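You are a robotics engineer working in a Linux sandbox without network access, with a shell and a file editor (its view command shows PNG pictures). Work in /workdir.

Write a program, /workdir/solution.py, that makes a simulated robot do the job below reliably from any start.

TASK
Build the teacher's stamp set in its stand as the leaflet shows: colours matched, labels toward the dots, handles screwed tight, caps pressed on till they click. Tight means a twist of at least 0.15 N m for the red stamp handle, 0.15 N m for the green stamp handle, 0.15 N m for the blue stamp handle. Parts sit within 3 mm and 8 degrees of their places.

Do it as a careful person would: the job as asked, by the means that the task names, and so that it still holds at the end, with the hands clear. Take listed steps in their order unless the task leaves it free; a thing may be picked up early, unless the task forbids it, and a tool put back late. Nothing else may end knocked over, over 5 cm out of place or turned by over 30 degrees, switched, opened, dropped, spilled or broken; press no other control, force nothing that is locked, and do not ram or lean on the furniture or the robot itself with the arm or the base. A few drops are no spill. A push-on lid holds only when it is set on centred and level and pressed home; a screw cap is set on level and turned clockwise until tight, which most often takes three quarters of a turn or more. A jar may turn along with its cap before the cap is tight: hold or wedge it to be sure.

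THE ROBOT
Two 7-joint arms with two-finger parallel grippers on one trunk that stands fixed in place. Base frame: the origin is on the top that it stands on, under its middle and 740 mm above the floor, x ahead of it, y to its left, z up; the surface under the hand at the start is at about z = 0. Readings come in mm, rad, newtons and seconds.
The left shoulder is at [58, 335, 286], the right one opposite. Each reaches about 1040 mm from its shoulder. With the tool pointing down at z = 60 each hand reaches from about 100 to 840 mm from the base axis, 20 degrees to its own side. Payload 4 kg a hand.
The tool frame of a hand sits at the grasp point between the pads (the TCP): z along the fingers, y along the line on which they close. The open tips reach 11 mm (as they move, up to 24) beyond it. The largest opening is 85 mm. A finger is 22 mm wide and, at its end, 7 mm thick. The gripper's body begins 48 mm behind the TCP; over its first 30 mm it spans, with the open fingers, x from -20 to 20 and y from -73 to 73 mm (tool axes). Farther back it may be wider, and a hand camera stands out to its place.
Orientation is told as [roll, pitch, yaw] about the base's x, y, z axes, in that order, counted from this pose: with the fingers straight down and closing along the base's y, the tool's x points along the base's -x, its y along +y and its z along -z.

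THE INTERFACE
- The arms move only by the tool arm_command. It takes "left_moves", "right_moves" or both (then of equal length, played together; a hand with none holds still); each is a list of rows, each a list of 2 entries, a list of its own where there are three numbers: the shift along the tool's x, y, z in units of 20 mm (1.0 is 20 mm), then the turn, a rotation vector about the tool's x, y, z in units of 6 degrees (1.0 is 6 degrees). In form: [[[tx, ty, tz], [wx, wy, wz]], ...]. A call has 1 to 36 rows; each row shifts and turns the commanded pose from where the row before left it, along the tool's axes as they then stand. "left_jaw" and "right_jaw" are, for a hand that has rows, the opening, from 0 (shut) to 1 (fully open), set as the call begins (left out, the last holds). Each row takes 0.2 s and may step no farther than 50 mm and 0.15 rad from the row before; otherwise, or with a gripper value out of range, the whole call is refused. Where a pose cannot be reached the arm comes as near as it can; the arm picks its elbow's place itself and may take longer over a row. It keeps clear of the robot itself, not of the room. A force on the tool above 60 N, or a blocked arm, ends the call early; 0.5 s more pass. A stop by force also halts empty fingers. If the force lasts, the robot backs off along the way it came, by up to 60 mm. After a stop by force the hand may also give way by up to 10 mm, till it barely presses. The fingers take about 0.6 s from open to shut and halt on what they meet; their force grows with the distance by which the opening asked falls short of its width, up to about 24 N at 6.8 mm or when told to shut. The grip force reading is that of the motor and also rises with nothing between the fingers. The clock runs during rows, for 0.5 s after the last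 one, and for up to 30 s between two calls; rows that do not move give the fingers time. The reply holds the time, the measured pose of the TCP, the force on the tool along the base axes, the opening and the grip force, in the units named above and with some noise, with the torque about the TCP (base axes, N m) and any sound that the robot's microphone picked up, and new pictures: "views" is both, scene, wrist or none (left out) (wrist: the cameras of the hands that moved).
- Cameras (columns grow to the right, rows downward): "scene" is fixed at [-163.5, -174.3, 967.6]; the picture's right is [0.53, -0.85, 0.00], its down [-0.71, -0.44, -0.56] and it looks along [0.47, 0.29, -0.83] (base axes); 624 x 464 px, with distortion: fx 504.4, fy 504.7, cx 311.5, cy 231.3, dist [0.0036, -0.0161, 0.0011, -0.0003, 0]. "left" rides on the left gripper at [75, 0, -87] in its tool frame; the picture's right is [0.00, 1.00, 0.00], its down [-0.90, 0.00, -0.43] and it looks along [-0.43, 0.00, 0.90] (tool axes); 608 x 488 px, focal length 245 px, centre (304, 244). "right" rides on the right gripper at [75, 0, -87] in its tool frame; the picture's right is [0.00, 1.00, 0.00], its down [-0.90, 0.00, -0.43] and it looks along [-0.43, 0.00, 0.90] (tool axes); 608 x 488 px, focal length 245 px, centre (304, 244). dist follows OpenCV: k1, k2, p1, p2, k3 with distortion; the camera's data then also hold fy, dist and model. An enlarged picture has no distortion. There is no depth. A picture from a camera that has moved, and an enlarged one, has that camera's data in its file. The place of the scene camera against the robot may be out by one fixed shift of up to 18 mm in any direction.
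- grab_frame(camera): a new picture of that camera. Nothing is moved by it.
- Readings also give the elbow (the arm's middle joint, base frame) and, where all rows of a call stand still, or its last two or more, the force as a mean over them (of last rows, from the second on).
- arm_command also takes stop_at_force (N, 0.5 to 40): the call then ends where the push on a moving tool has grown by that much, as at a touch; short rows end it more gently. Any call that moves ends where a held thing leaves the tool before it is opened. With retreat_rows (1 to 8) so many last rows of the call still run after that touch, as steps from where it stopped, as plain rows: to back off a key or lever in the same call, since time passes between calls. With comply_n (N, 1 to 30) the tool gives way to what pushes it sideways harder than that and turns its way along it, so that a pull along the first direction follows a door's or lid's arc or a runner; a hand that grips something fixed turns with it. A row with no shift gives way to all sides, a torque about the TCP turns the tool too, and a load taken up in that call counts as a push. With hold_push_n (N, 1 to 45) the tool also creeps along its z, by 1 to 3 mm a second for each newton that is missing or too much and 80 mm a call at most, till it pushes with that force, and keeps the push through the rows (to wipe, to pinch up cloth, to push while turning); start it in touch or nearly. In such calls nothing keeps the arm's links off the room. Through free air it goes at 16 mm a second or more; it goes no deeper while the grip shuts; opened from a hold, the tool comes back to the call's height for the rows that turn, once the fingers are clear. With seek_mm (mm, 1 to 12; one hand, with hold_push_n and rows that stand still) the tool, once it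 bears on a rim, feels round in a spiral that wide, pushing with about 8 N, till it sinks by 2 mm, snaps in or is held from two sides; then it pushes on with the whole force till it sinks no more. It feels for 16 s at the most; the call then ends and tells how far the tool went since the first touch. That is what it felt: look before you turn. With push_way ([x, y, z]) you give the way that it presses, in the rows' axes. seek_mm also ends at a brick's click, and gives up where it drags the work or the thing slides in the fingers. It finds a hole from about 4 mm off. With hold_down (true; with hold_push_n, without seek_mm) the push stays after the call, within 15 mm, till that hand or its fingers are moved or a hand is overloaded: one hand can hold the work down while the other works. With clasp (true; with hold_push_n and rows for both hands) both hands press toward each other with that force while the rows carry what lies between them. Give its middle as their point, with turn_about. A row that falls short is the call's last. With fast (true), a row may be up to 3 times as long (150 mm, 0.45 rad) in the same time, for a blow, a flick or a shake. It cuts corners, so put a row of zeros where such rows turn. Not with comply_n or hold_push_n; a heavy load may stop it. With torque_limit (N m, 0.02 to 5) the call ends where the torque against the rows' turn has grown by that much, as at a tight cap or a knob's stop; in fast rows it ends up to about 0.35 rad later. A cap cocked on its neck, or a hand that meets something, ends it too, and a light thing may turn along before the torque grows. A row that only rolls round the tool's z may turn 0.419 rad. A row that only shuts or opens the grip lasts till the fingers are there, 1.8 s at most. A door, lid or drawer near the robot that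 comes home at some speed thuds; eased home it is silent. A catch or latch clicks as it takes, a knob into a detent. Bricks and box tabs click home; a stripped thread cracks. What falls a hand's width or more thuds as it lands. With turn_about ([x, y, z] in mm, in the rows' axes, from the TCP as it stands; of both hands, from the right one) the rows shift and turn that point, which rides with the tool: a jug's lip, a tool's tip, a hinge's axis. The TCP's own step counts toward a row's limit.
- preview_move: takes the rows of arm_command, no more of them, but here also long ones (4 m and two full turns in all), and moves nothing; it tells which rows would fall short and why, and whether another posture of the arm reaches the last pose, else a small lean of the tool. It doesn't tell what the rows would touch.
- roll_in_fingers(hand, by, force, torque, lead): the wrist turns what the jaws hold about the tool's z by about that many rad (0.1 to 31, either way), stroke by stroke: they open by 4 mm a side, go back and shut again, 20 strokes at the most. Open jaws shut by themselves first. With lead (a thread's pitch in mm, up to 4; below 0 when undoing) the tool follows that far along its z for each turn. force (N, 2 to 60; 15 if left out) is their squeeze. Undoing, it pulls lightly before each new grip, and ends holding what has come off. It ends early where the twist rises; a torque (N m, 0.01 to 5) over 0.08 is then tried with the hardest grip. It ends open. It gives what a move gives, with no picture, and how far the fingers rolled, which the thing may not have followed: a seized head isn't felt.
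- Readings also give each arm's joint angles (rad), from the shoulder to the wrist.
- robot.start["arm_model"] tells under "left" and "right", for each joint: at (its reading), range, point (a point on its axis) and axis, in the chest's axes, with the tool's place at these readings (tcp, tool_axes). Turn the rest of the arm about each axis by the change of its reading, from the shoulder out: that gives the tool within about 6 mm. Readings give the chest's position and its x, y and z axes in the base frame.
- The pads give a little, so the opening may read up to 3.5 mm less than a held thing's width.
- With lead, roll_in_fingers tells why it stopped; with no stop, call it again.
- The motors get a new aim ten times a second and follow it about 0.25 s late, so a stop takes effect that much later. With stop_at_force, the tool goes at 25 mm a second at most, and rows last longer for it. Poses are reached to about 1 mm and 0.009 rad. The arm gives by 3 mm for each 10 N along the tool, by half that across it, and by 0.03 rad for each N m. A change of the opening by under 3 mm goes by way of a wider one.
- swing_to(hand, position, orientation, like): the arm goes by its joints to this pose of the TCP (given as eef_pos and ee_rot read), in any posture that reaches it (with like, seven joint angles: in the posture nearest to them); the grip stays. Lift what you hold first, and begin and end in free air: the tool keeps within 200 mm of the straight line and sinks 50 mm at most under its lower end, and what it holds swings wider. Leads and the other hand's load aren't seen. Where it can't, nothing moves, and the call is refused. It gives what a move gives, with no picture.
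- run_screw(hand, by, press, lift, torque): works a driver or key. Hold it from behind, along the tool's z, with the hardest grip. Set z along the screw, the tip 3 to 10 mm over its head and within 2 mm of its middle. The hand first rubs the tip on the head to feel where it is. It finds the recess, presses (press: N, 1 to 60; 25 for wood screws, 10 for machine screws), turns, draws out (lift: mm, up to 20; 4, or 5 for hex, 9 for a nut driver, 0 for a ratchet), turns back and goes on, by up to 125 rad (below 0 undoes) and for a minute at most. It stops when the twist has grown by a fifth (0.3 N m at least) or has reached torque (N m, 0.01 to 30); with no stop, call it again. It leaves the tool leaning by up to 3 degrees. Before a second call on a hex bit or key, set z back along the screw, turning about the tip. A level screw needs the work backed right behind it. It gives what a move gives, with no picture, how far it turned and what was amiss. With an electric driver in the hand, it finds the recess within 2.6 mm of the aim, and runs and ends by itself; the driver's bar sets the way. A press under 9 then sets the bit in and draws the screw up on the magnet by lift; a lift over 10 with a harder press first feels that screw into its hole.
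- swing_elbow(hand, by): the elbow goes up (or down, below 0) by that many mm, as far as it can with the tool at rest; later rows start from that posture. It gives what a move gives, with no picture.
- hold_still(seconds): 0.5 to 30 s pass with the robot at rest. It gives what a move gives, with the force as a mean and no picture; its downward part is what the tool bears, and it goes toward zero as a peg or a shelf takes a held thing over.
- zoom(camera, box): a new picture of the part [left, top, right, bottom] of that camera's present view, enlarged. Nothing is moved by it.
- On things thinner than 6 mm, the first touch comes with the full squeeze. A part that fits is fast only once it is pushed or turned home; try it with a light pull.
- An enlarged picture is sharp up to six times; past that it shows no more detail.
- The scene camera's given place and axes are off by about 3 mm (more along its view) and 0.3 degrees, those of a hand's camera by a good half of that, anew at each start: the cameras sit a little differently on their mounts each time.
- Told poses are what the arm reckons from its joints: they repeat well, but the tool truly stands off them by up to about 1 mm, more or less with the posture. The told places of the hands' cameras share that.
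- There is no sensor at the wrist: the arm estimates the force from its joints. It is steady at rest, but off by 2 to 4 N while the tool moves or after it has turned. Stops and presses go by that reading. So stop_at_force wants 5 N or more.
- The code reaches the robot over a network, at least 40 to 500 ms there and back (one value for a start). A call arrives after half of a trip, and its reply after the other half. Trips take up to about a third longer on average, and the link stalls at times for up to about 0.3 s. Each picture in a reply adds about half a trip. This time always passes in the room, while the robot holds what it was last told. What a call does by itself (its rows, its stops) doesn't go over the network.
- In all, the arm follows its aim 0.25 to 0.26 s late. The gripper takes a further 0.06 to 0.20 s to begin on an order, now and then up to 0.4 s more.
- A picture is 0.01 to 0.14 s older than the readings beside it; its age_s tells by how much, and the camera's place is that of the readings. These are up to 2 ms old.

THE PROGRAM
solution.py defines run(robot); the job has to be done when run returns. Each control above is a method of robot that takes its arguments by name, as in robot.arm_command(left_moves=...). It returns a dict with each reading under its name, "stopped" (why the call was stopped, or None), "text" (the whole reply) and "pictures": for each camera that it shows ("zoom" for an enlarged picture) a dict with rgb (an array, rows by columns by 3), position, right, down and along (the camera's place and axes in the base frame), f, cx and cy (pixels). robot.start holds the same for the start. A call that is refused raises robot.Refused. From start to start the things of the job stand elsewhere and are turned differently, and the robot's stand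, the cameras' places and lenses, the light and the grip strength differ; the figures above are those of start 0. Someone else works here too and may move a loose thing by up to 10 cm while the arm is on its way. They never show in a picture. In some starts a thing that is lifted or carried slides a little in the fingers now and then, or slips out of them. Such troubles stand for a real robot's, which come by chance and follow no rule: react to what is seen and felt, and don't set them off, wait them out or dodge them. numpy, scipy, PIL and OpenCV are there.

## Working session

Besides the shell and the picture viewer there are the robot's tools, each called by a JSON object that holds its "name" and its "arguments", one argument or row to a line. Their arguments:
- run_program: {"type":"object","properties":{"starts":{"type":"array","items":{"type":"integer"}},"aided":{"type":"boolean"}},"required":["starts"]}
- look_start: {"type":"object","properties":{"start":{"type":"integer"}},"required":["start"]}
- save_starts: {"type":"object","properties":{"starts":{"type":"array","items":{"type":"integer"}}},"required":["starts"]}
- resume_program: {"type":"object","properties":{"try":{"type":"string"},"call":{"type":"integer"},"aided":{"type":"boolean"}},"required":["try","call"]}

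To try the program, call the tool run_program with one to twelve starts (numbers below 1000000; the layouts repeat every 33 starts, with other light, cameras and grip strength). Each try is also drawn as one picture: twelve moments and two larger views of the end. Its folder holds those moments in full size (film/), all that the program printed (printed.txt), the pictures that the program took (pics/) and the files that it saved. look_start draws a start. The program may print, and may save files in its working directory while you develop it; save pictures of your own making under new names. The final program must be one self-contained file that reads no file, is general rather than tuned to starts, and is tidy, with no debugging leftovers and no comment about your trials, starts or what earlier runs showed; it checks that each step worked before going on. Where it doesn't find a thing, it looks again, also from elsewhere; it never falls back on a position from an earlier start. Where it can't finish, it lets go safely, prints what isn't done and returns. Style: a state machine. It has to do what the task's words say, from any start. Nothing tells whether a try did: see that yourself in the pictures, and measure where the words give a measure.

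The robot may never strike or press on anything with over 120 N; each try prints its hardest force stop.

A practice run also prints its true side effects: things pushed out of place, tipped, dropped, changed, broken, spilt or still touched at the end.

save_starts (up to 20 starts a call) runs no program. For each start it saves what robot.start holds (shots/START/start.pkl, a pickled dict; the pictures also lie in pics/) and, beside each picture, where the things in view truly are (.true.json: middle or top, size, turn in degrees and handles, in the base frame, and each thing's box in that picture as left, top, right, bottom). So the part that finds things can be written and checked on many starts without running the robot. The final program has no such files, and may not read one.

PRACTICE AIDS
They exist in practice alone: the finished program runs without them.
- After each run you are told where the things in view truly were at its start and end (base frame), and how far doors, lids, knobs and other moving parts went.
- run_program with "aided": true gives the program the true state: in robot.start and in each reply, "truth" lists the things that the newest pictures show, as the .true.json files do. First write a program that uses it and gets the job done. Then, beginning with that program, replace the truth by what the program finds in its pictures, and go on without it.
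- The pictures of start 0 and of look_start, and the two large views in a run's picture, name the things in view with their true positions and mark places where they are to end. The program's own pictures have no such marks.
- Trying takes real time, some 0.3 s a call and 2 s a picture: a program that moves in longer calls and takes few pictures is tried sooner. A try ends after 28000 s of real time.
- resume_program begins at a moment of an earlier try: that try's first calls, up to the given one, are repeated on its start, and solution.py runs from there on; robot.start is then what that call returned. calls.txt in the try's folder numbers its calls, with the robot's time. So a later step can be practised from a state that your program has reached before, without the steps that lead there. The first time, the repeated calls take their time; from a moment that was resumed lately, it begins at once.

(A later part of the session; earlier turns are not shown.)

```bash
cd /workdir && for s in 1 20 14 26; do echo "== $s"; grep -E '^\[[0-9]+ [0-9]+s\] [A-Z]' runs/012_start$s/log.txt | awk '{print $3}' | sort | uniq -c | tr '\n' ' '; echo; tail -2 runs/012_start$s/log.txt; done; grep -n "FIND blue handle" runs/012_start26/log.txt | head -2; awk '/FIND blue handle/{f=1} f' runs/012_start26/log.txt | cut -c1-220 | head -50
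```

```text
== 1
      1 AUDIT       1 CALIBRATE      18 CARRY      19 CHECK_GRIP       1 END      20 FIND       1 FINISH       1 INSPECT      14 NEXT_PART      20 PICK       3 PRESS       3 READ_LABEL       7 RELEASE       1 REPORT       3 SCREW       6 SET_DOWN      17 SET_IN       1 SURVEY      13 VERIFY 
[733 1683s] REPORT  left cpu 226 real 2616
[733 1683s] END real 2616
== 20
      1 CALIBRATE      17 CARRY      21 CHECK_GRIP       1 END      35 FIND       1 FINISH       1 INSPECT      14 NEXT_PART      22 PICK       3 PRESS       7 READ_LABEL       7 RELEASE       1 REPORT       3 SCREW       8 SET_DOWN      14 SET_IN       1 SURVEY      13 VERIFY 
[879 1916s] REPORT  left cpu 357 real 2773
[879 1916s] END real 2773
== 14
      1 CALIBRATE      14 CARRY      26 CHECK_GRIP       1 END      26 FIND       1 FINISH       1 INSPECT      14 NEXT_PART      26 PICK       3 PRESS       4 READ_LABEL       7 RELEASE       1 REPORT       3 SCREW      13 SET_DOWN      13 SET_IN       1 SURVEY      13 VERIFY 
[833 1514s] REPORT  right cpu 281 real 2315
[833 1514s] END real 2315
== 26
      1 CALIBRATE       6 CARRY       8 CHECK_GRIP       1 END      16 FIND       1 FINISH       7 NEXT_PART      16 PICK       4 READ_LABEL       6 RELEASE       1 REPORT       2 SET_DOWN       6 SET_IN       1 SURVEY       6 VERIFY 
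[488 814s] REPORT blue handle right cpu 268 real 1433
[488 814s] END real 1433
207:[333 553s] FIND blue handle right cpu 96 real 868
212:[340 567s] FIND blue handle right cpu 114 real 898
[333 553s] FIND blue handle right cpu 96 real 868
[333 553s]    best_hint [67. 36. 17.] [1236. 1158. 1302.  406.] None v0
[340 567s]    identify blue handle (94.6,31.5,12.8 y-171.1 t87.7) q 0.82 ERR [-0.3 -0.2 -0.2] true y111.0 t88
[340 567s]    settled (94.6,31.5,12.8 y-171.1 t87.7) ERR [-0.3 -0.2 -0.2] true y111.0 t88
[340 567s] PICK blue handle right cpu 112 real 897
[340 567s] FIND blue handle right cpu 114 real 898
[340 567s]    best_hint [64. 31. 14.] [1236. 1158. 1302.  406.] handle v0
[347 589s]    identify blue handle (94.7,31.6,13.3 y-171.6 t88.0) q 0.85 ERR [-0.3 -0.2  0.2] true y111.0 t88
[347 589s]    settled (94.7,31.6,13.3 y-171.6 t88.0) ERR [-0.3 -0.2  0.2] true y111.0 t88
[347 589s] PICK blue handle right cpu 131 real 933
[347 589s] FIND blue handle right cpu 132 real 934
[347 589s]    best_hint [64. 31. 14.] [1236. 1158. 1302.  406.] handle v0
[354 611s]    identify blue handle (94.6,31.5,12.6 y179.6 t87.8) q 0.83 ERR [-0.4 -0.2 -0.4] true y111.0 t88
[354 611s]    settled (94.6,31.5,12.6 y179.6 t87.8) ERR [-0.4 -0.2 -0.4] true y111.0 t88
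[354 611s] PICK blue handle right cpu 148 real 971
[354 611s] FIND blue handle right cpu 150 real 973
[354 611s]    best_hint [64. 31. 14.] [1236. 1158. 1302.  406.] handle v0
[361 634s]    identify blue handle (94.7,31.6,12.9 y-169.5 t87.7) q 0.83 ERR [-0.2 -0.  -0. ] true y111.0 t88
[361 634s]    settled (94.7,31.6,12.9 y-169.5 t87.7) ERR [-0.2 -0.  -0. ] true y111.0 t88
[361 634s] PICK blue handle right cpu 168 real 1012
[361 634s] FIND blue handle right cpu 170 real 1014
[361 634s]    best_hint [64. 31. 14.] [1236. 1158. 1302.  406.] handle v0
[368 659s]    identify blue handle (94.9,31.7,13.2 y-167.3 t87.8) q 0.83 ERR [-0.  -0.   0.2] true y111.0 t88
[368 659s]    settled (94.9,31.7,13.2 y-167.3 t87.8) ERR [-0.  -0.   0.2] true y111.0 t88
[368 659s] PICK blue handle right cpu 186 real 1053
[368 659s] FIND blue handle right cpu 187 real 1054
[368 659s]    best_hint [64. 31. 14.] [1236. 1158. 1302.  406.] handle v0
[375 681s]    identify blue handle (95.1,31.7,13.2 y-170.9 t87.9) q 0.84 ERR [0.1 0.1 0.1] true y111.0 t88
[375 681s]    settled (95.1,31.7,13.2 y-170.9 t87.9) ERR [0.1 0.1 0.1] true y111.0 t88
[375 681s] PICK blue handle right cpu 203 real 1090
[375 681s] FIND blue handle right cpu 205 real 1092
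[375 681s]    best_hint [64. 31. 14.] [1236. 1158. 1302.  406.] handle v0
[382 704s]    identify blue handle (95.1,31.9,13.6 y-171.7 t88.2) q 0.87 ERR [0.1 0.1 0.4] true y111.0 t88
[382 704s]    settled (95.1,31.9,13.6 y-171.7 t88.2) ERR [0.1 0.1 0.4] true y111.0 t88
[382 704s] PICK blue handle right cpu 220 real 1130
[382 704s] FIND blue handle right cpu 222 real 1131
[382 704s]    best_hint [64. 31. 15.] [1236. 1158. 1302.  406.] handle v0
[389 726s]    identify blue handle (94.9,32.0,13.4 y-177.7 t88.1) q 0.84 ERR [-0.   0.2  0.3] true y111.0 t88
[389 726s]    settled (94.9,32.0,13.4 y-177.7 t88.1) ERR [-0.   0.2  0.3] true y111.0 t88
[389 726s] PICK blue handle right cpu 236 real 1165
[389 726s] FIND blue handle right cpu 238 real 1167
[389 726s]    best_hint [64. 31. 14.] [1236. 1158. 1302.  406.] handle v0
[396 746s]    identify blue handle (94.7,31.4,12.7 y-167.3 t87.8) q 0.83 ERR [-0.3 -0.2 -0.3] true y111.0 t88
[396 746s]    settled (94.7,31.4,12.7 y-167.3 t87.8) ERR [-0.3 -0.2 -0.3] true y111.0 t88
[396 746s] PICK blue handle right cpu 255 real 1202
[396 746s]    grasp 13.0 right az 169 pitch 120 w 29 slack 7.0
[399 766s]    raise_elbow r swing_elbow 44 j [ 0.88  0.66 -0.32  1.89 -0.34  0.93  1.88] elbow [ 227. -135.  619.] want [ 171. -109.  626.] 
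[401 768s]    retrace (94.7,31.5,11.6 y-168.1 t87.4) moved [-0.5  0.4  0.7] 0.8d q 0.75 ERR [-0.2  0.1 -1.2] true y111.0 t88
[403 772s]    move r stop=7.0 at [67.1 30.2 29.7] off [-0.7 -1.   0.1] w 35.6 F [-1.1, 0.6, 1.1]  
[404 774s]    move r open=0.0 at [67.4 30.2 29.7] w 28.4 F [-0.8, 0.5, 1.2]  
```

View /workdir/runs/012_start26/film.png

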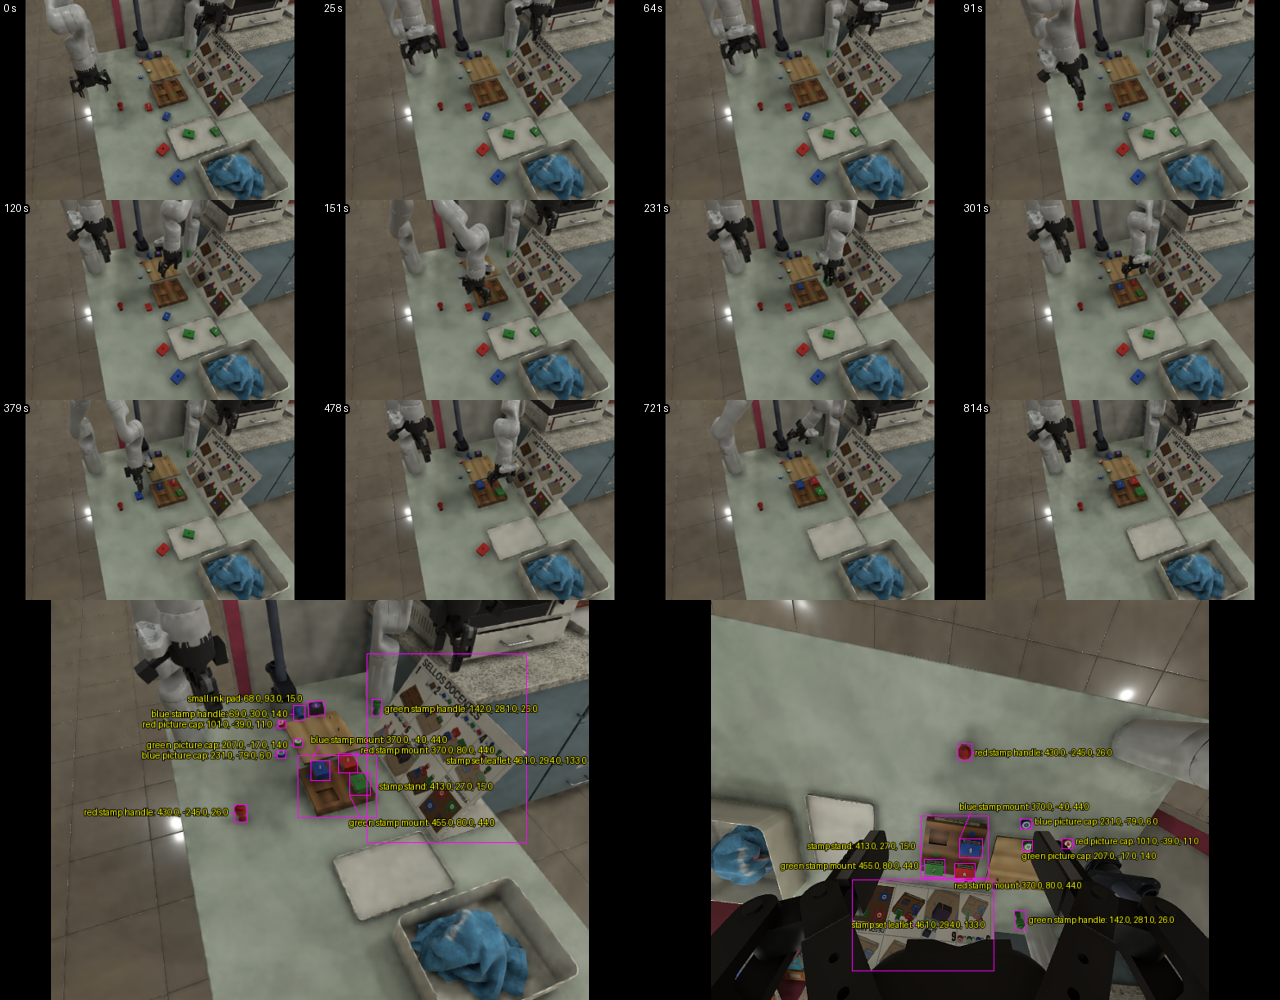

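```bash
cd /workdir && awk '/^\[396 746s\] PICK/{f=1} f' runs/012_start26/log.txt | cut -c1-240 | head -50; ls runs/012_start26/pics | tail -8
```

```text
[396 746s] PICK blue handle right cpu 255 real 1202
[396 746s]    grasp 13.0 right az 169 pitch 120 w 29 slack 7.0
[399 766s]    raise_elbow r swing_elbow 44 j [ 0.88  0.66 -0.32  1.89 -0.34  0.93  1.88] elbow [ 227. -135.  619.] want [ 171. -109.  626.] 
[401 768s]    retrace (94.7,31.5,11.6 y-168.1 t87.4) moved [-0.5  0.4  0.7] 0.8d q 0.75 ERR [-0.2  0.1 -1.2] true y111.0 t88
[403 772s]    move r stop=7.0 at [67.1 30.2 29.7] off [-0.7 -1.   0.1] w 35.6 F [-1.1, 0.6, 1.1]  
[404 774s]    move r open=0.0 at [67.4 30.2 29.7] w 28.4 F [-0.8, 0.5, 1.2]  
[405 775s]    move r X  at [67.8 31.2 31.6] off [-24.   -0.6 -89.8] w 28.4 F [-0.7, 0.5, 0.8] foot [94.6 32.1 14.1]  
[405 775s] CHECK_GRIP blue handle right cpu 256 real 1231
[406 775s]    trace_held (94.9,32.7,15.7 y-166.9 t88.9) moved [-0.3  0.3 -0.7] 1.5d q 0.77 ERR [-0.1  0.8  0.2] true y116.0 t88
[406 775s] SET_DOWN blue handle right cpu 257 real 1234
[406 775s]    spots 60 (386.0,-161.3,14.3 y120.0 t90.0) (328.7,-135.6,14.3 y-30.0 t90.0)
[407 775s]    in_reach right NO goal [ 384. -157.   69.] right hand would fall short: row 1, 2, 3 (row 1: the arm would meet the robot's body; short by 90.0 mm and 0.0 rad; another posture of the arm reaches the last pose)
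[408 775s]    in_reach right NO goal [ 384. -157.   69.] right hand would fall short: row 1, 2, 3, 4, 5, 6 (row 1: the arm would meet the robot's body; short by 90.0 mm and 0.0 rad; another posture of the arm reaches the last pose)
[409 775s]    in_reach right NO goal [ 384. -157.   69.] right hand would fall short: row 1, 2, 3, 4, 5, 6, 7, 8, 9, 10 (row 1: the arm would meet the robot's body; short by 90.0 mm and 0.0 rad; another posture of the arm reaches the last p
[409 775s]    route right NONE to [ 377. -135.  124.] lean [ 0.52  0.18 -0.  ] twist 1.79
[410 775s]    in_reach right NO goal [ 332. -138.   69.] right hand would fall short: row 1, 2, 3, 4, 5, 6, 7, 8, 9, 10, 11, 12, 13, 14, 15, 16, 17, 18 (row 1: the arm would meet the robot's body; short by 90.0 mm and 0.0 rad; another postu
[411 775s]    in_reach right NO goal [ 332. -138.   69.] right hand would fall short: row 1, 2, 3, 4, 5, 6, 7, 8, 9, 10, 11, 12, 13, 14, 15, 16, 17, 18, 19, 20, 21, 22 (row 1: the arm would meet the robot's body; short by 90.0 mm and 0.0 ra
[412 775s]    in_reach right NO goal [ 332. -138.   69.] right hand would fall short: row 1, 2, 3, 4, 5, 6, 7, 8, 9, 10 (row 1: the arm would meet the robot's body; short by 90.0 mm and 0.0 rad; another posture of the arm reaches the last p
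[412 775s]    route right NONE to [ 350. -154.  124.] lean [-0.36 -0.41  0.  ] twist -1.75
[413 775s]    in_reach right NO goal [ 526. -176.   69.] right hand would fall short: row 1, 2, 3 (row 1: the arm would meet the robot's body; short by 90.0 mm and 0.0 rad; another posture of the arm reaches the last pose)
[414 775s]    in_reach right NO goal [ 526. -176.   69.] right hand would fall short: row 1, 2, 3, 4, 5, 6, 7 (row 1: the arm would meet the robot's body; short by 90.0 mm and 0.0 rad; another posture of the arm reaches the last pose)
[415 775s]    in_reach right NO goal [ 526. -176.   69.] right hand would fall short: row 1, 2, 3, 4, 5, 6, 7, 8, 9, 10 (row 1: the arm would meet the robot's body; short by 90.0 mm and 0.0 rad; another posture of the arm reaches the last p
[415 775s]    route right NONE to [ 542. -158.  124.] lean [ 0.41 -0.36  0.  ] twist 0.72
[416 775s]    in_reach right NO goal [ 538. -206.   69.] right hand would fall short: row 1, 2, 3 (row 1: the arm would meet the robot's body; short by 90.0 mm and 0.0 rad; another posture of the arm reaches the last pose)
[417 775s]    in_reach right NO goal [ 538. -206.   69.] right hand would fall short: row 1, 2, 3, 4, 5, 6 (row 1: the arm would meet the robot's body; short by 90.0 mm and 0.0 rad; another posture of the arm reaches the last pose)
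[418 775s]    in_reach right NO goal [ 538. -206.   69.] right hand would fall short: row 1, 2, 3, 4, 5, 6, 7, 8, 9 (row 1: the arm would meet the robot's body; short by 90.0 mm and 0.0 rad; another posture of the arm reaches the last pose)
[418 775s]    route right NONE to [ 543. -183.  124.] lean [ 0.54 -0.11  0.  ] twist 1.40
[419 775s]    in_reach right NO goal [ 536. -131.   69.] right hand would fall short: row 1, 2, 3 (row 1: the arm would meet the robot's body; short by 91.0 mm and 0.14 rad; another posture of the arm reaches the last pose)
[420 775s]    in_reach right NO goal [ 536. -131.   69.] right hand would fall short: row 1, 2, 3, 4, 5, 6, 7 (row 1: the arm would meet the robot's body; short by 96.0 mm and 0.0 rad; another posture of the arm reaches the last pose)
[421 775s]    in_reach right NO goal [ 536. -131.   69.] right hand would fall short: row 1, 2, 3, 4, 5, 6, 7, 8, 9 (row 1: the arm would meet the robot's body; short by 103.0 mm and 0.0 rad; another posture of the arm reaches the last pose
[421 775s]    route right NONE to [ 543. -153.  124.] lean [-0.52 -0.18  0.  ] twist -1.90
[422 775s]    in_reach right NO goal [ 308. -138.   69.] right hand would fall short: row 1, 2, 3, 4, 5, 6, 7, 8, 9, 10, 11, 12, 13, 14, 15, 16, 17, 18, 19 (row 1: the arm would meet the robot's body; short by 90.0 mm and 0.0 rad; another p
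[423 775s]    in_reach right NO goal [ 308. -138.   69.] right hand would fall short: row 1, 2, 3, 4, 5, 6, 7, 8, 9, 10, 11, 12, 13, 14, 15, 16, 17, 18, 19, 20, 21, 22, 23, 24, 25, 26, 27, 28, 29, 30, 31, 32 (row 1: the arm would meet the r
[424 775s]    in_reach right NO goal [ 308. -138.   69.] right hand would fall short: row 1, 2, 3, 4, 5, 6, 7, 8, 9, 10, 11, 35 (row 1: the arm would meet the robot's body; short by 90.0 mm and 0.0 rad; another posture of the arm reaches th
[424 775s]    route right NONE to [ 326. -154.  124.] lean [-0.36 -0.41  0.  ] twist -1.82
[425 775s]    in_reach right NO goal [ 524. -162.   69.] right hand would fall short: row 1, 2, 3, 4, 5 (row 1: the arm would meet the robot's body; short by 90.0 mm and 0.0 rad; another posture of the arm reaches the last pose)
[426 775s]    in_reach right NO goal [ 524. -162.   69.] right hand would fall short: row 1, 2, 3, 4, 5, 6, 7, 8, 9, 10, 11, 12 (row 1: the arm would meet the robot's body; short by 90.0 mm and 0.0 rad; another posture of the arm reaches th
[427 775s]    in_reach right NO goal [ 524. -162.   69.] right hand would fall short: row 1, 2, 3, 4, 5, 6, 7, 8, 9, 10, 11, 12, 13, 14, 15 (row 1: the arm would meet the robot's body; short by 90.0 mm and 0.0 rad; another posture of the ar
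[427 775s]    route right NONE to [ 542. -178.  124.] lean [-0.36 -0.41  0.  ] twist -1.34
[428 775s]    in_reach right NO goal [576.  83.  69.] right hand would fall short: row 1, 2 (row 1: the arm would meet the robot's body; short by 90.0 mm and 0.0 rad; another posture of the arm reaches the last pose)
[429 775s]    in_reach right NO goal [576.  83.  69.] right hand would fall short: row 1, 2, 3, 4, 5 (row 1: the arm would meet the robot's body; short by 90.0 mm and 0.0 rad; another posture of the arm reaches the last pose)
[430 775s]    in_reach right NO goal [576.  83.  69.] right hand would fall short: row 1, 2, 3, 4, 5, 6, 7, 8 (row 1: the arm would meet the robot's body; short by 90.0 mm and 0.0 rad; another posture of the arm reaches the last pose)
[430 775s]    route right NONE to [569. 105. 124.] lean [ 0.52  0.18 -0.  ] twist 1.43
[431 775s]    in_reach right NO goal [ 538. -182.   69.] right hand would fall short: row 1, 2, 3 (row 1: the arm would meet the robot's body; short by 90.0 mm and 0.0 rad; another posture of the arm reaches the last pose)
[432 775s]    in_reach right NO goal [ 538. -182.   69.] right hand would fall short: row 1, 2, 3, 4, 5, 6 (row 1: the arm would meet the robot's body; short by 90.0 mm and 0.0 rad; another posture of the arm reaches the last pose)
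[433 775s]    in_reach right NO goal [ 538. -182.   69.] right hand would fall short: row 1, 2, 3, 4, 5, 6, 7, 8, 9 (row 1: the arm would meet the robot's body; short by 90.0 mm and 0.0 rad; another posture of the arm reaches the last pose)
[433 775s]    route right NONE to [ 543. -159.  124.] lean [ 0.54 -0.11  0.  ] twist 1.35
[434 775s]    in_reach right NO goal [ 548. -162.   69.] right hand would fall short: row 1, 2, 3, 4, 5 (row 1: the arm would meet the robot's body; short by 90.0 mm and 0.0 rad; another posture of the arm reaches the last pose)
[435 775s]    in_reach right NO goal [ 548. -162.   69.] right hand would fall short: row 1, 2, 3, 4, 5, 6, 7, 8, 9, 10, 11 (row 1: the arm would meet the robot's body; short by 90.0 mm and 0.0 rad; another posture of the arm reaches the la
[436 775s]    in_reach right NO goal [ 548. -162.   69.] right hand would fall short: row 1, 2, 3, 4, 5, 6, 7, 8, 9, 10, 11, 12, 13, 14, 15 (row 1: the arm would meet the robot's body; short by 90.0 mm and 0.0 rad; another posture of the ar
440_zoom.json
440_zoom.png
442_zoom.json
442_zoom.png
448_zoom.json
448_zoom.png
453_zoom.json
453_zoom.png
```

```bash
cd /workdir && cat > st.py <<'EOF'
import sys,re
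# compact state sequence per part
for d in sys.argv[1:]:
    print('==',d); last=None; out=''
    for l in open(d+'/log.txt'):
        m=re.match(r'\[(\d+) (\d+)s\] ([A-Z_]+) (.*?) ?(right|left)? ?cpu',l)
        if m:
            c,t,s,part,arm=m.groups()
            if s in('NEXT_PART',): continue
            if part!=last: out+=f'\n {part} @{c}: '; last=part
            out+={'FIND':'f','PICK':'P','CHECK_GRIP':'g','CARRY':'c','SET_IN':'I','SET_DOWN':'D','READ_LABEL':'l','RELEASE':'r','VERIFY':'v','SCREW':'S','PRESS':'K'}.get(s,'<'+s+'>')
        elif ' X ' in l and 'stop=' not in l and 'hold=' not in l: out+='!'
        elif 'in_reach' in l: out+='?'
        elif 'NONE' in l: out+='-'
        elif 'raise_elbow' in l: out+='^'
        elif 'unwind' in l: out+='U'
        elif 'seek=' in l: out+='~'
    print(out)
EOF
python3 st.py runs/012_start*
```

```text
== runs/012_start1

  @0: <SURVEY>^U<CALIBRATE>^
 blue die @72: fPgcI~rv
 green die @101: fPgcI~rv
 red die @133: fP^^^gc^I~rv
 blue mount @169: flPgcI~rv
 green mount @204: flPgcI~rv
 red mount @239: flPgcI~rv
 blue handle @276: fPgcISv
 green handle @309: f^PgcISv
 red handle @342: f^PUgD^^fPgDfP^^^^gDfPgcI~Sv
 blue cap @459: fPgcIKv
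 green cap @487: fPgDfPfPgcIKv
 red cap @555: fP^^^gc^I~~cI~~cI~~cI~~cD<AUDIT>fPgcI~Kv
 ink pad @660: fPgD^fPgcI~rv
  @716: <INSPECT><FINISH><REPORT>
== runs/012_start14

  @0: <SURVEY>^^^^<CALIBRATE>
 blue die @79: fPgcI~rv
 green die @108: fPgcI~rv
 red die @137: fPgcI~rv
 blue mount @168: fl^PgcIrv
 green mount @207: flPgD^flPgcIrv
 red mount @268: flPgcIrv
 blue handle @305: fPgcISv
 green handle @336: f^PgcISv
 red handle @372: f^PgDfPgDfPgDfPgDfPgDfPgDfP^gDfPgDfPgDfPgD^fPgcISv
 blue cap @639: f^PgcDfPgcIK!v
 green cap @699: fPgcIKv
 red cap @734: fPgcIKv
 ink pad @762: fPgDfPgcIrv
  @816: <INSPECT><FINISH><REPORT>
== runs/012_start20

  @0: <SURVEY><CALIBRATE>
 blue die @67: fPgcDfUPgcIrv
 green die @121: f^PgcIrv
 red die @151: fP???-gDfPgcDfPgcI~rv
 blue mount @233: flPgDflPgcIrv
 green mount @299: flP?^^^^gD^^flPgcIrv
 red mount @374: flP^fl^P^gD---flPgcIrv
 blue handle @460: fPgcISv
 green handle @491: f^ffffU^fffffffffPgcI~Sv
 red handle @632: fUPgcISv
 blue cap @666: f^PUgDfPgcIK!v
 green cap @725: f^PgcI~~cIK!v
 red cap @774: fPgcIK!v
 ink pad @803: fPgcDfPgcI~rv
  @862: <INSPECT><FINISH><REPORT>
== runs/012_start26

  @0: <SURVEY>^^^^^^^^<CALIBRATE>^^
 blue die @100: fPgcI~rv
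 green die @129: fPgcI~rv
 red die @160: fPgcIrv
 blue mount @188: flPgD^^^^f^lPgcI~rv
 green mount @260: flPgcIrv
 red mount @296: flPgcI~rv
 blue handle @333: fPfPfPfPfPfPfPfPfP^!gD???-???-???-???-???-???-???-???-???-???-???-???-???-???-???-???-???-???-???-???-???-???-???-???-???-<FINISH><REPORT>
```

```bash
cd /workdir && sed -n '/^\[372 /,/^\[520 /p' runs/012_start14/log.txt | grep -v -E "best_hint|settled|retrace|CHECK_GRIP|FIND|PICK|SET_DOWN" | cut -c1-200 | head -70
```

```text
[372 745s]    trace green handle (359.9,139.4,53.2 y-92.5 t0.0) moved [-0.7  0.1 -0.1] 1.0d q 0.76 ERR [-0.1  0.4  0.2] true y-126.0 t0
[372 745s] NEXT_PART green handle left cpu 99 real 1130
[375 750s]    raise_elbow l swing_elbow 45 j [ 0.49  0.31 -0.04  2.06  0.02  0.75  2.64] elbow [177. 273. 686.] want [172. 265. 686.] 
[381 757s]    identify red handle (444.2,327.2,10.1 y-0.8 t83.2) q 0.93 ERR [-0.9  0.8 -0.8] true y76.0 t83
[381 757s]    grasp 9.4 left az 180 pitch 105 w 29 slack 14.0
[386 771s]    move l stop=7.0 at [475.7 326.3  27. ] off [-0.2 -0.4 -0.6] w 42.4 F [0.2, -0.5, 0.8]  
[387 773s]    move l open=0.0 at [475.7 326.4  27.1] w 28.3 F [0.2, -0.7, 0.6]  
[389 775s]    trace_held (428.0,327.7,145.5 y-0.5 t84.8) moved [ 1.7  0.9 -2.5] 1.6d q 0.88 ERR [-0.1  0.4  1.8] true y76.0 t83
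[389 775s]    spots 60 (565.2,483.6,14.3 y-30.0 t90.0) (561.0,492.1,14.3 y0.0 t90.0)
[392 781s]    trace_held (565.0,484.9,97.0 y-30.1 t89.6) moved [-0.2 -0.1  0.2] 0.4d q 0.92 ERR [ 0.4 -0.2  1.2] true y56.0 t88
[394 783s]    move l stop=7.0 at [593.1 468.5  31.9] off [-0.2  0.3 -0.2] w 28.3 F [-1.4, -0.6, 0.8] foot [565.  483.9  20.2]  
[395 785s]    move l X stop=7.0 at [593.5 469.   27.3] off [-0.   1.  11.2] w 28.3 F [0.0, 1.6, 0.2] foot [565.4 484.4  15.6] the force on the tool changed by as much as was as 
[404 795s]    identify red handle (563.7,486.7,10.6 y-42.4 t81.6) q 0.83 ERR [ 0.  -0.1  0.4] true y42.0 t82
[404 795s]    grasp 8.2 left az -167 pitch 75 w 29 slack 14.0
[409 807s]    move l stop=7.0 at [596.5 467.6  30.5] off [-0.9  0.  -0.5] w 42.8 F [-0.5, -0.2, -0.7]  
[410 809s]    move l open=0.0 at [596.5 467.5  30.7] w 28.8 F [-0.6, -0.7, -1.1]  
[412 810s]    trace_held (568.9,482.9,84.9 y-42.4 t76.0) moved [1.6 0.8 0.7] 5.4d q 0.97 ERR [ 0.8  0.4 -0.7] true y41.0 t82
[412 810s]    spots 60 (513.8,461.2,14.3 y-0.0 t90.0) (442.4,573.2,14.3 y-30.0 t90.0)
[415 818s]    trace_held (512.2,461.7,102.7 y-0.1 t96.5) moved [-0.8 -0.  -0.8] 6.5d q 0.96 ERR [0.4 0.4 0.8] true y118.0 t96
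[417 820s]    move l stop=7.0 at [552.3 470.1  34.2] off [-0.1 -0.7 -0.7] w 28.8 F [0.2, 0.0, 1.3] foot [513.6 460.5  19.6]  
[418 822s]    move l X stop=7.0 at [552.9 471.1  29.6] off [ 0.3 -0.4 10.7] w 28.8 F [-0.9, -0.6, 1.6] foot [514.2 461.5  15. ] the force on the tool changed by as much as was as 
[427 831s]    identify red handle (512.2,458.4,10.2 y5.6 t84.1) q 0.97 ERR [-0.5  0.5 -1.1] true y93.0 t83
[427 831s]    grasp 8.2 left az -174 pitch 90 w 28 slack 14.0
[432 842s]    move l stop=7.0 at [545.5 465.7  28.7] off [-1.1  0.5 -0.1] w 42.8 F [1.2, -0.5, 0.8]  
[433 844s]    move l open=0.0 at [545.5 465.6  28.4] w 28.8 F [1.4, -0.8, 0.5]  
[435 846s]    trace_held (507.5,457.4,87.5 y5.9 t83.7) moved [ 1.4  1.  -1.4] 0.6d q 0.87 ERR [-0.2 -0.4  0.3] true y94.0 t83
[435 846s]    spots 60 (537.2,464.9,14.2 y-0.0 t90.0) (561.2,464.9,14.2 y-0.0 t90.0)
[438 850s]    trace_held (536.3,466.1,86.3 y0.0 t89.5) moved [ 0.8 -0.  -1. ] 0.3d q 0.87 ERR [ 0.1 -0.3  1.6] true y95.0 t89
[440 852s]    move l stop=7.0 at [572.  468.7  33.2] off [ 0.1 -0.6  0.6] w 28.8 F [0.8, 1.7, 0.2] foot [537.3 464.2  20.9]  
[441 854s]    move l X stop=7.0 at [572.1 469.6  27.7] off [ 0.3 -0.2 11.1] w 28.8 F [-1.1, -0.6, 0.8] foot [537.4 465.1  15.4] the force on the tool changed by as much as was as 
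[450 862s]    identify red handle (534.5,460.6,10.2 y-11.7 t82.5) q 0.95 ERR [-0.7  0.7 -0.4] true y90.0 t82
[450 862s]    grasp 8.2 left az -166 pitch 75 w 29 slack 14.0
[455 875s]    move l stop=7.0 at [573.1 461.6  29.9] off [-0.3 -0.6 -0.3] w 43.3 F [-0.9, -0.2, -0.4]  
[456 876s]    move l open=0.0 at [573.2 461.6  29.8] w 28.8 F [-1.1, -0.2, -0.2]  
[458 878s]    trace_held (541.4,460.5,90.6 y-11.4 t82.1) moved [ 1.   1.  -1.3] 0.6d q 0.91 ERR [1.1 0.7 1.1] true y90.0 t82
[458 878s]    spots 60 (466.0,556.4,14.3 y-0.0 t90.0) (545.8,446.4,14.3 y30.0 t90.0)
[461 883s]    trace_held (464.0,557.5,95.7 y-0.2 t90.7) moved [-0.7 -0.1  1. ] 0.4d q 0.94 ERR [-0.7 -0.3  0.4] true y104.0 t90
[463 885s]    move l stop=7.0 at [504.9 567.   34.2] off [-0.  -0.1 -0.1] w 28.8 F [1.6, 0.3, 1.2] foot [465.8 556.5  20.4]  
[464 887s]    move l X stop=7.0 at [506.1 567.1  28.5] off [ 1.1 -0.2 10.2] w 28.8 F [0.9, 0.4, -0.1] foot [467.  556.5  14.6] the force on the tool changed by as much as was as 
[473 896s]    identify red handle (463.1,557.3,10.0 y17.4 t83.8) q 0.94 ERR [-0.7  0.  -1.1] true y100.0 t82
[473 896s]    identify red cap (366.5,573.6,0.1 y-86.4 t1.0) q 0.97 ERR [-0.4  0.6  0.1] true y-62.0 t0
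[473 896s]    grasp 8.2 left az 175 pitch 90 w 29 slack 14.0
[478 908s]    move l stop=7.0 at [496.1 564.7  28.5] off [-1.1 -0.4 -0.4] w 42.4 F [-0.6, 0.7, 0.8]  
[479 910s]    move l open=0.0 at [496.  564.8  28.8] w 28.8 F [0.0, 0.3, 0.1]  
[481 911s]    trace_held (458.6,556.1,86.4 y17.4 t82.2) moved [ 1.9  0.9 -1.3] 1.5d q 0.90 ERR [ 0.7 -0.1  1. ] true y100.0 t82
[481 911s]    spots 60 (513.1,518.5,14.3 y-0.0 t90.0) (564.0,454.7,14.3 y30.0 t90.0)
[484 916s]    trace_held (511.9,519.4,86.3 y-0.1 t89.9) moved [-0.1  0.   0.2] 0.1d q 0.81 ERR [-0.2  0.4  0.4] true y86.0 t90
[486 919s]    move l stop=7.0 at [547.2 516.5  33.1] off [-1.4 -0.  -0.6] w 28.8 F [1.1, -0.1, 0.7] foot [511.7 518.2  19.6]  
[487 920s]    move l X stop=7.0 at [549.7 516.7  28.6] off [-0.4  0.2 10.9] w 28.8 F [1.1, 0.1, 0.3] foot [514.2 518.4  15.1] the force on the tool changed by as much as was as 
[496 930s]    identify red handle (511.8,520.7,10.3 y10.7 t82.2) q 0.95 ERR [-0.6  0.2 -0.1] true y82.0 t82
[496 930s]    grasp 8.2 left az 164 pitch 75 w 28 slack 14.0
[501 940s]    move l stop=7.0 at [549.8 517.   30. ] off [-0.7  0.2 -0.5] w 42.4 F [1.8, -0.8, -0.1]  
[502 942s]    move l open=0.0 at [549.8 516.8  30.2] w 28.8 F [1.7, -0.6, -0.2]  
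[504 943s]    trace_held (517.7,520.1,89.1 y10.7 t82.3) moved [ 0.9  1.  -0.4] 0.5d q 0.90 ERR [0.4 0.6 0.6] true y82.0 t82
[504 943s]    spots 60 (521.7,470.5,14.2 y60.0 t90.0) (513.9,508.5,14.2 y30.0 t90.0)
[507 949s]    trace_held (519.7,470.7,94.9 y59.8 t89.9) moved [-0.4 -0.   0.6] 0.1d q 0.96 ERR [-0.5 -0.4 -0.1] true y134.0 t90
[509 952s]    move l stop=7.0 at [550.  498.6  34.2] off [-0.2 -0.5 -0.7] w 28.8 F [0.2, -1.7, -0.4] foot [521.3 470.1  19.5]  
[510 953s]    move l X stop=7.0 at [549.9 499.7  29.1] off [-0.6  0.  10.2] w 28.8 F [-0.5, -0.1, 0.8] foot [521.2 471.2  14.4] the force on the tool changed by as much as was as 
[519 962s]    identify red handle (516.8,473.0,9.8 y38.8 t82.9) q 0.92 ERR [-0.6 -0.1 -1. ] true y130.0 t83
[519 962s]    grasp 8.2 left az -175 pitch 90 w 28 slack 14.0
[522 970s]    raise_elbow l swing_elbow 45 j [-0.19  0.61  0.14  1.7  -0.05  0.75 -0.32] elbow [296. 380. 631.] want [291. 397. 631.] 
[526 975s]    move l stop=7.0 at [542.3 496.5  28.9] off [-0.1 -0.4 -0.2] w 42.8 F [0.0, 0.2, 0.4]  
[527 977s]    move l open=0.0 at [542.3 496.5  29. ] w 28.8 F [0.1, 0.2, 0.6]  
[529 978s]    trace_held (513.8,469.7,88.6 y38.7 t83.3) moved [ 1.   0.9 -1.5] 0.4d q 0.89 ERR [0.4 0.6 0.6] true y130.0 t83
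[529 978s]    spots 60 (542.7,450.1,14.2 y30.0 t90.0) (518.7,498.1,14.2 y30.0 t90.0)
[532 982s]    trace_held (542.4,450.6,86.9 y29.6 t90.1) moved [-0.  0.  0.] 0.1d q 0.88 ERR [0.7 0.6 0.8] true y126.0 t90
[534 985s]    move l stop=7.0 at [571.7 471.8  34.1] off [0.1 0.2 0.5] w 28.8 F [-0.1, 0.1, 0.6] foot [542.9 450.2  20.7]  
[535 986s]    move l X stop=7.0 at [572.3 471.4  28.5] off [ 0.9 -0.  10.9] w 28.8 F [-0.3, -0.1, -0.1] foot [543.5 449.8  15.1] the force on the tool changed by as much as was as 
[544 996s]    identify red handle (541.3,447.1,9.6 y39.8 t84.9) q 0.90 ERR [-0.2 -0.4 -2. ] true y121.0 t82
[544 996s]    grasp 8.1 left az 174 pitch 90 w 28 slack 14.0
```

```bash
cd /workdir && sed -n '/^\[555 /,/^\[660 /p' runs/012_start1/log.txt | cut -c1-220 | head -90
```

```text
[555 1264s]    trace green cap (270.0,166.5,99.2 y91.3 t0.0) moved [ 0.3 -0.6 -0.4] 1.2d q 0.84 ERR [0.  0.5 0.2] true y152.0 t0
[555 1264s] NEXT_PART green cap left cpu 179 real 1885
[555 1264s] FIND red cap left cpu 179 real 1885
[555 1264s]    best_hint [203. 310.   5.] [212. 269.] None v0
[564 1282s]    identify red cap (196.7,308.8,0.9 y-168.9 t0.5) q 0.97 ERR [-1.3  1.8  0.9] true y89.0 t0
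[564 1282s]    settled (196.7,308.8,0.9 y-169.8 t0.0) ERR [-1.3  1.8  0.9] true y89.0 t0
[564 1282s] PICK red cap right cpu 190 real 1915
[564 1282s]    grasp 1.9 right az 69 pitch 0 w 26 slack 14.0
[567 1294s]    raise_elbow r swing_elbow 12 j [ 1.17  0.88 -0.3   1.06  0.15  1.17 -0.48] elbow [192. -35. 556.] want [145. -24. 562.] 
[569 1296s]    raise_elbow r swing_elbow 12 j [ 1.2   0.93 -0.32  0.94  0.22  1.26 -0.3 ] elbow [186. -18. 538.] want [139.  -8. 545.] 
[571 1299s]    raise_elbow r swing_elbow 12 j [ 1.24  1.   -0.34  0.8   0.28  1.38 -0.1 ] elbow [180.   2. 515.] want [134.  10. 523.] 
[572 1299s]    retrace (196.6,309.1,1.0 y-169.3 t0.0) moved [ 0.3 -0.1 -0.1] 0.5d q 0.89 ERR [-1.4  2.1  1. ] true y89.0 t0
[574 1303s]    move r stop=7.0 at [196.1 308.7  27.9] off [-0.5 -0.4 -0.1] w 40.3 F [-0.5, 0.8, 1.3]  
[575 1305s]    move r open=0.0 at [196.6 308.6  28.1] w 25.6 F [-0.3, 0.2, 1.0]  
[576 1306s] CHECK_GRIP red cap right cpu 191 real 1939
[577 1306s]    trace_held (195.7,309.3,123.9 y-169.5 t0.2) moved [-0.7  1.6  0.1] 0.2d q 1.00 ERR [-0.3  1.3  0.9] true y88.0 t1
[577 1306s] CARRY red cap right cpu 191 real 1941
[580 1310s]    raise_elbow r swing_elbow 12 j [ 1.32  0.86 -0.03  1.01  0.03  1.27  0.03] elbow [144. -22. 560.] want [134. -20. 561.] 
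[582 1312s]    fit_stand (321.1,125.0,0.1 y90.1 t0.0) q 0.98 ERR [-0.9  2.   0.1] true y90.0 t0
[583 1312s]    trace_held (256.0,51.1,173.9 y179.9 t0.1) moved [-0.  0.  0.] 0.1d q 1.00 ERR [-0.   1.1  0.9] true y78.0 t0
[583 1312s] SET_IN red cap right cpu 191 real 1953
[585 1316s]    move r stop=7.0 at [268.5  83.4 138.2] off [ 0.6 -0.7  0. ] w 25.6 F [0.1, 0.1, 0.4] togoal [-0.4  0.7] h 111.0  
[586 1318s]    move r X stop=7.0 at [268.1  85.1 132.6] off [ 0.8  0.4 11.4] w 25.6 F [0.3, 0.8, 1.0] togoal [ 1.  -0.3] h 105.4 the force on the tool changed by as much as was as 
[587 1320s]    move r hold=6.0 at [268.1  85.  132.4] w 25.6 F [0.4, 0.8, 5.1] togoal [ 1.  -0.2] h 105.2  
[588 1337s]    move r hold=9.0 seek=3.0 at [268.2  88.1 132.5] w 25.6 F [-0.9, -1.4, 8.7] togoal [ 3.7 -1.1] h 105.3  
[589 1354s]    move r X hold=9.0 seek=3.0 at [265.7  88.  132.5] w 25.6 F [1.9, 0.5, 6.5] togoal [ 3.2 -3.2] h 105.3  
[590 1355s] CARRY red cap right cpu 191 real 2059
[593 1357s]    fit_stand (320.9,125.0,-0.1 y90.0 t0.0) q 0.98 ERR [-1.1  2.  -0.1] true y90.0 t0
[594 1357s]    trace_held (249.5,38.2,208.0 y-180.0 t1.8) moved [-0.1 -0.   0. ] 1.9d q 0.99 ERR [-0.5  1.3 -0. ] true y78.0 t2
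[594 1357s] SET_IN red cap right cpu 192 real 2064
[596 1363s]    move r stop=7.0 at [267.5  83.6 137.5] off [ 0.   0.1 -0.6] w 25.6 F [0.4, 1.5, -0.8] togoal [0.1 0. ] h 110.4  
[597 1365s]    move r X stop=7.0 at [268.2  84.8 132.6] off [ 0.7  1.3 11.5] w 25.6 F [-0.1, -0.4, 2.3] togoal [1.5 0.3] h 105.5 the force on the tool changed by as much as was as 
[598 1366s]    move r hold=6.0 at [267.9  85.1 132.4] w 25.6 F [0.3, -0.7, 7.4] togoal [ 1.7 -0.1] h 105.3  
[599 1383s]    move r hold=9.0 seek=3.0 at [266.4  85.9 132.4] w 25.6 F [0.6, -0.4, 7.2] togoal [ 1.9 -1.6] h 105.3  
[600 1400s]    move r hold=9.0 seek=3.0 at [266.   84.9 132.4] w 25.6 F [2.0, -0.6, 7.6] togoal [ 1.  -1.7] h 105.3  
[601 1402s] CARRY red cap right cpu 192 real 2147
[604 1403s]    fit_stand (320.7,124.8,-0.0 y90.1 t0.0) q 0.93 ERR [-1.3  1.8 -0. ] true y90.0 t0
[605 1403s]    trace_held (266.7,85.1,193.5 y179.9 t0.1) moved [ 0. -0. -0.] 0.3d q 1.00 ERR [-0.3  1.1  0.5] true y78.0 t1
[605 1403s] SET_IN red cap right cpu 192 real 2153
[607 1410s]    move r stop=7.0 at [267.3  83.4 137.5] off [-0.1  0.3 -0.6] w 25.6 F [1.5, -1.0, -1.2] togoal [ 0.2 -0.1] h 110.4  
[608 1411s]    move r X stop=7.0 at [267.7  84.1 132.6] off [ 0.3  1.3 11.5] w 25.6 F [-0.6, -0.1, 1.2] togoal [1. 0.] h 105.5 the force on the tool changed by as much as was as 
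[609 1413s]    move r hold=6.0 at [267.7  84.5 132.4] w 25.6 F [-0.6, -0.8, 5.8] togoal [ 1.4 -0. ] h 105.3  
[610 1430s]    move r hold=9.0 seek=3.0 at [267.7  83.4 132.5] w 25.6 F [-1.4, 1.9, 9.3] togoal [0.7 0.4] h 105.4  
[611 1447s]    move r hold=9.0 seek=3.0 at [266.9  81.6 132.4] w 25.6 F [1.5, 3.2, 7.8] togoal [-1.4  0.2] h 105.3  
[612 1449s] CARRY red cap right cpu 192 real 2244
[615 1451s]    fit_stand (321.0,125.0,0.3 y90.1 t0.0) q 0.92 ERR [-1.   2.   0.3] true y90.0 t0
[616 1451s]    trace_held (276.4,107.6,250.9 y179.9 t0.1) moved [ 0.  0. -0.] 0.2d q 0.99 ERR [-0.6  1.6  0.9] true y78.0 t1
[616 1451s] SET_IN red cap right cpu 192 real 2249
[618 1458s]    move r stop=7.0 at [267.6  82.6 138.1] off [ 0.  -0.6 -0.2] w 25.6 F [0.1, 1.0, 1.2] togoal [-0.6  0.3] h 110.8  
[619 1460s]    move r X stop=7.0 at [268.1  84.4 132.6] off [ 0.5  0.6 11.3] w 25.6 F [-1.0, -1.4, 0.5] togoal [1.3 0.1] h 105.3 the force on the tool changed by as much as was as 
[620 1462s]    move r hold=6.0 at [268.2  84.4 132.3] w 25.6 F [-0.9, -1.7, 5.4] togoal [1.3 0.2] h 105.0  
[621 1479s]    move r hold=9.0 seek=3.0 at [266.3  84.2 132.3] w 25.6 F [3.1, -3.0, 6.7] togoal [ 0.6 -1.5] h 105.0  
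[622 1495s]    move r hold=9.0 seek=3.0 at [265.4  85.5 132.1] w 25.6 F [-0.6, -4.2, 7.0] togoal [ 1.4 -2.6] h 104.8  
[623 1497s] CARRY red cap right cpu 192 real 2336
[623 1497s] SET_DOWN red cap right cpu 192 real 2336
[623 1497s]    spots 60 (208.0,-36.0,0.0 y180.0 t0.0) (160.0,60.0,0.0 y150.0 t0.0)
[626 1504s]    trace_held (206.5,-35.1,124.2 y179.9 t0.1) moved [ 0. -0. -0.] 0.1d q 1.00 ERR [-0.5  1.   0.2] true y78.0 t1
[628 1508s]    move r stop=7.0 at [206.9 -36.4  33.5] off [ 0.3 -0.6  0.5] w 25.6 F [-1.6, 1.7, -0.5] foot [208.3 -36.7   6.5]  
[629 1509s]    move r X stop=7.0 at [207.3 -34.6  28. ] off [ 1.   0.5 11. ] w 25.6 F [-1.6, 1.1, 0.4] foot [208.7 -34.9   1. ] the force on the tool changed by as much as was as 
[631 1513s] AUDIT red cap right cpu 198 real 2358
[631 1513s] FIND red cap right cpu 198 real 2358
[631 1513s]    best_hint [209. -35.   9.] [] cap v0
[638 1519s]    identify red cap (203.5,-32.1,0.4 y0.6 t1.3) q 0.97 ERR [-0.4  0.9  0.4] true y78.0 t0
[638 1519s]    settled (203.7,-32.0,0.5 y1.4 t0.0) ERR [-0.3  1.   0.5] true y78.0 t0
[638 1519s] PICK red cap right cpu 204 real 2371
[638 1519s]    grasp 0.7 right az 316 pitch 0 w 26 slack 14.0
[641 1528s]    retrace (203.6,-31.9,0.9 y2.3 t0.0) moved [ 0.1  0.  -0.3] 0.9d q 0.85 ERR [-0.4  1.1  0.9] true y78.0 t0
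[643 1533s]    move r stop=7.0 at [203.4 -31.8  26.8] off [-0.2  0.1 -0.9] w 40.0 F [-0.5, 0.3, 1.5]  
[644 1535s]    move r open=0.0 at [203.4 -31.7  27.1] w 25.9 F [-0.2, 0.7, 1.9]  
[645 1536s] CHECK_GRIP red cap right cpu 205 real 2388
[646 1536s]    trace_held (204.5,-30.7,123.3 y1.3 t0.2) moved [-1.1  1.7 -0.7] 0.1d q 0.99 ERR [-0.5  1.3  0.3] true y78.0 t0
[646 1536s] CARRY red cap right cpu 205 real 2390
[649 1540s]    fit_stand (321.0,124.8,-0.1 y90.1 t0.0) q 0.98 ERR [-1.   1.8 -0.1] true y90.0 t0
[650 1540s]    trace_held (255.8,52.4,173.1 y-67.4 t0.1) moved [-0.  0.  0.] 0.0d q 1.00 ERR [-0.2  1.4  0.1] true y10.0 t0
[650 1540s] SET_IN red cap right cpu 205 real 2397
[652 1545s]    move r stop=7.0 at [268.7  85.1 136.4] off [ 0.8  0.7 -0.8] w 25.9 F [-0.4, 1.0, 0.5] togoal [0.9 0.5] h 110.2  
[653 1546s]    move r X stop=7.0 at [267.7  84.9 132. ] off [ 0.5  1.3 11.8] w 25.9 F [1.6, 0.5, 0.9] togoal [ 0.3 -0.4] h 105.8 the force on the tool changed by as much as was as 
[654 1548s]    move r hold=6.0 at [267.7  84.8 131.7] w 25.9 F [1.5, 0.6, 5.9] togoal [ 0.3 -0.3] h 105.5  
[655 1562s]    move r X hold=9.0 seek=3.0 at [268.6  82.7 126.2] w 25.9 F [1.1, -0.4, 0.3] togoal [-1.1  1.4] h 100.0 it sank and bears again, or is held from two sides ['heard: snap']
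[655 1562s] PRESS red cap right cpu 205 real 2432
[657 1565s] VERIFY red cap right cpu 205 real 2435
[659 1568s]    fit_stand (321.2,124.8,0.0 y90.1 t0.0) q 0.96 ERR [-0.8  1.8  0. ] true y90.0 t0
[660 1568s]    trace red cap (268.9,82.8,99.4 y90.5 t0.0) moved [-0.  -0.3 -0.4] 0.4d q 0.90 ERR [-0.1  1.8  0.4] true y10.0 t0
```

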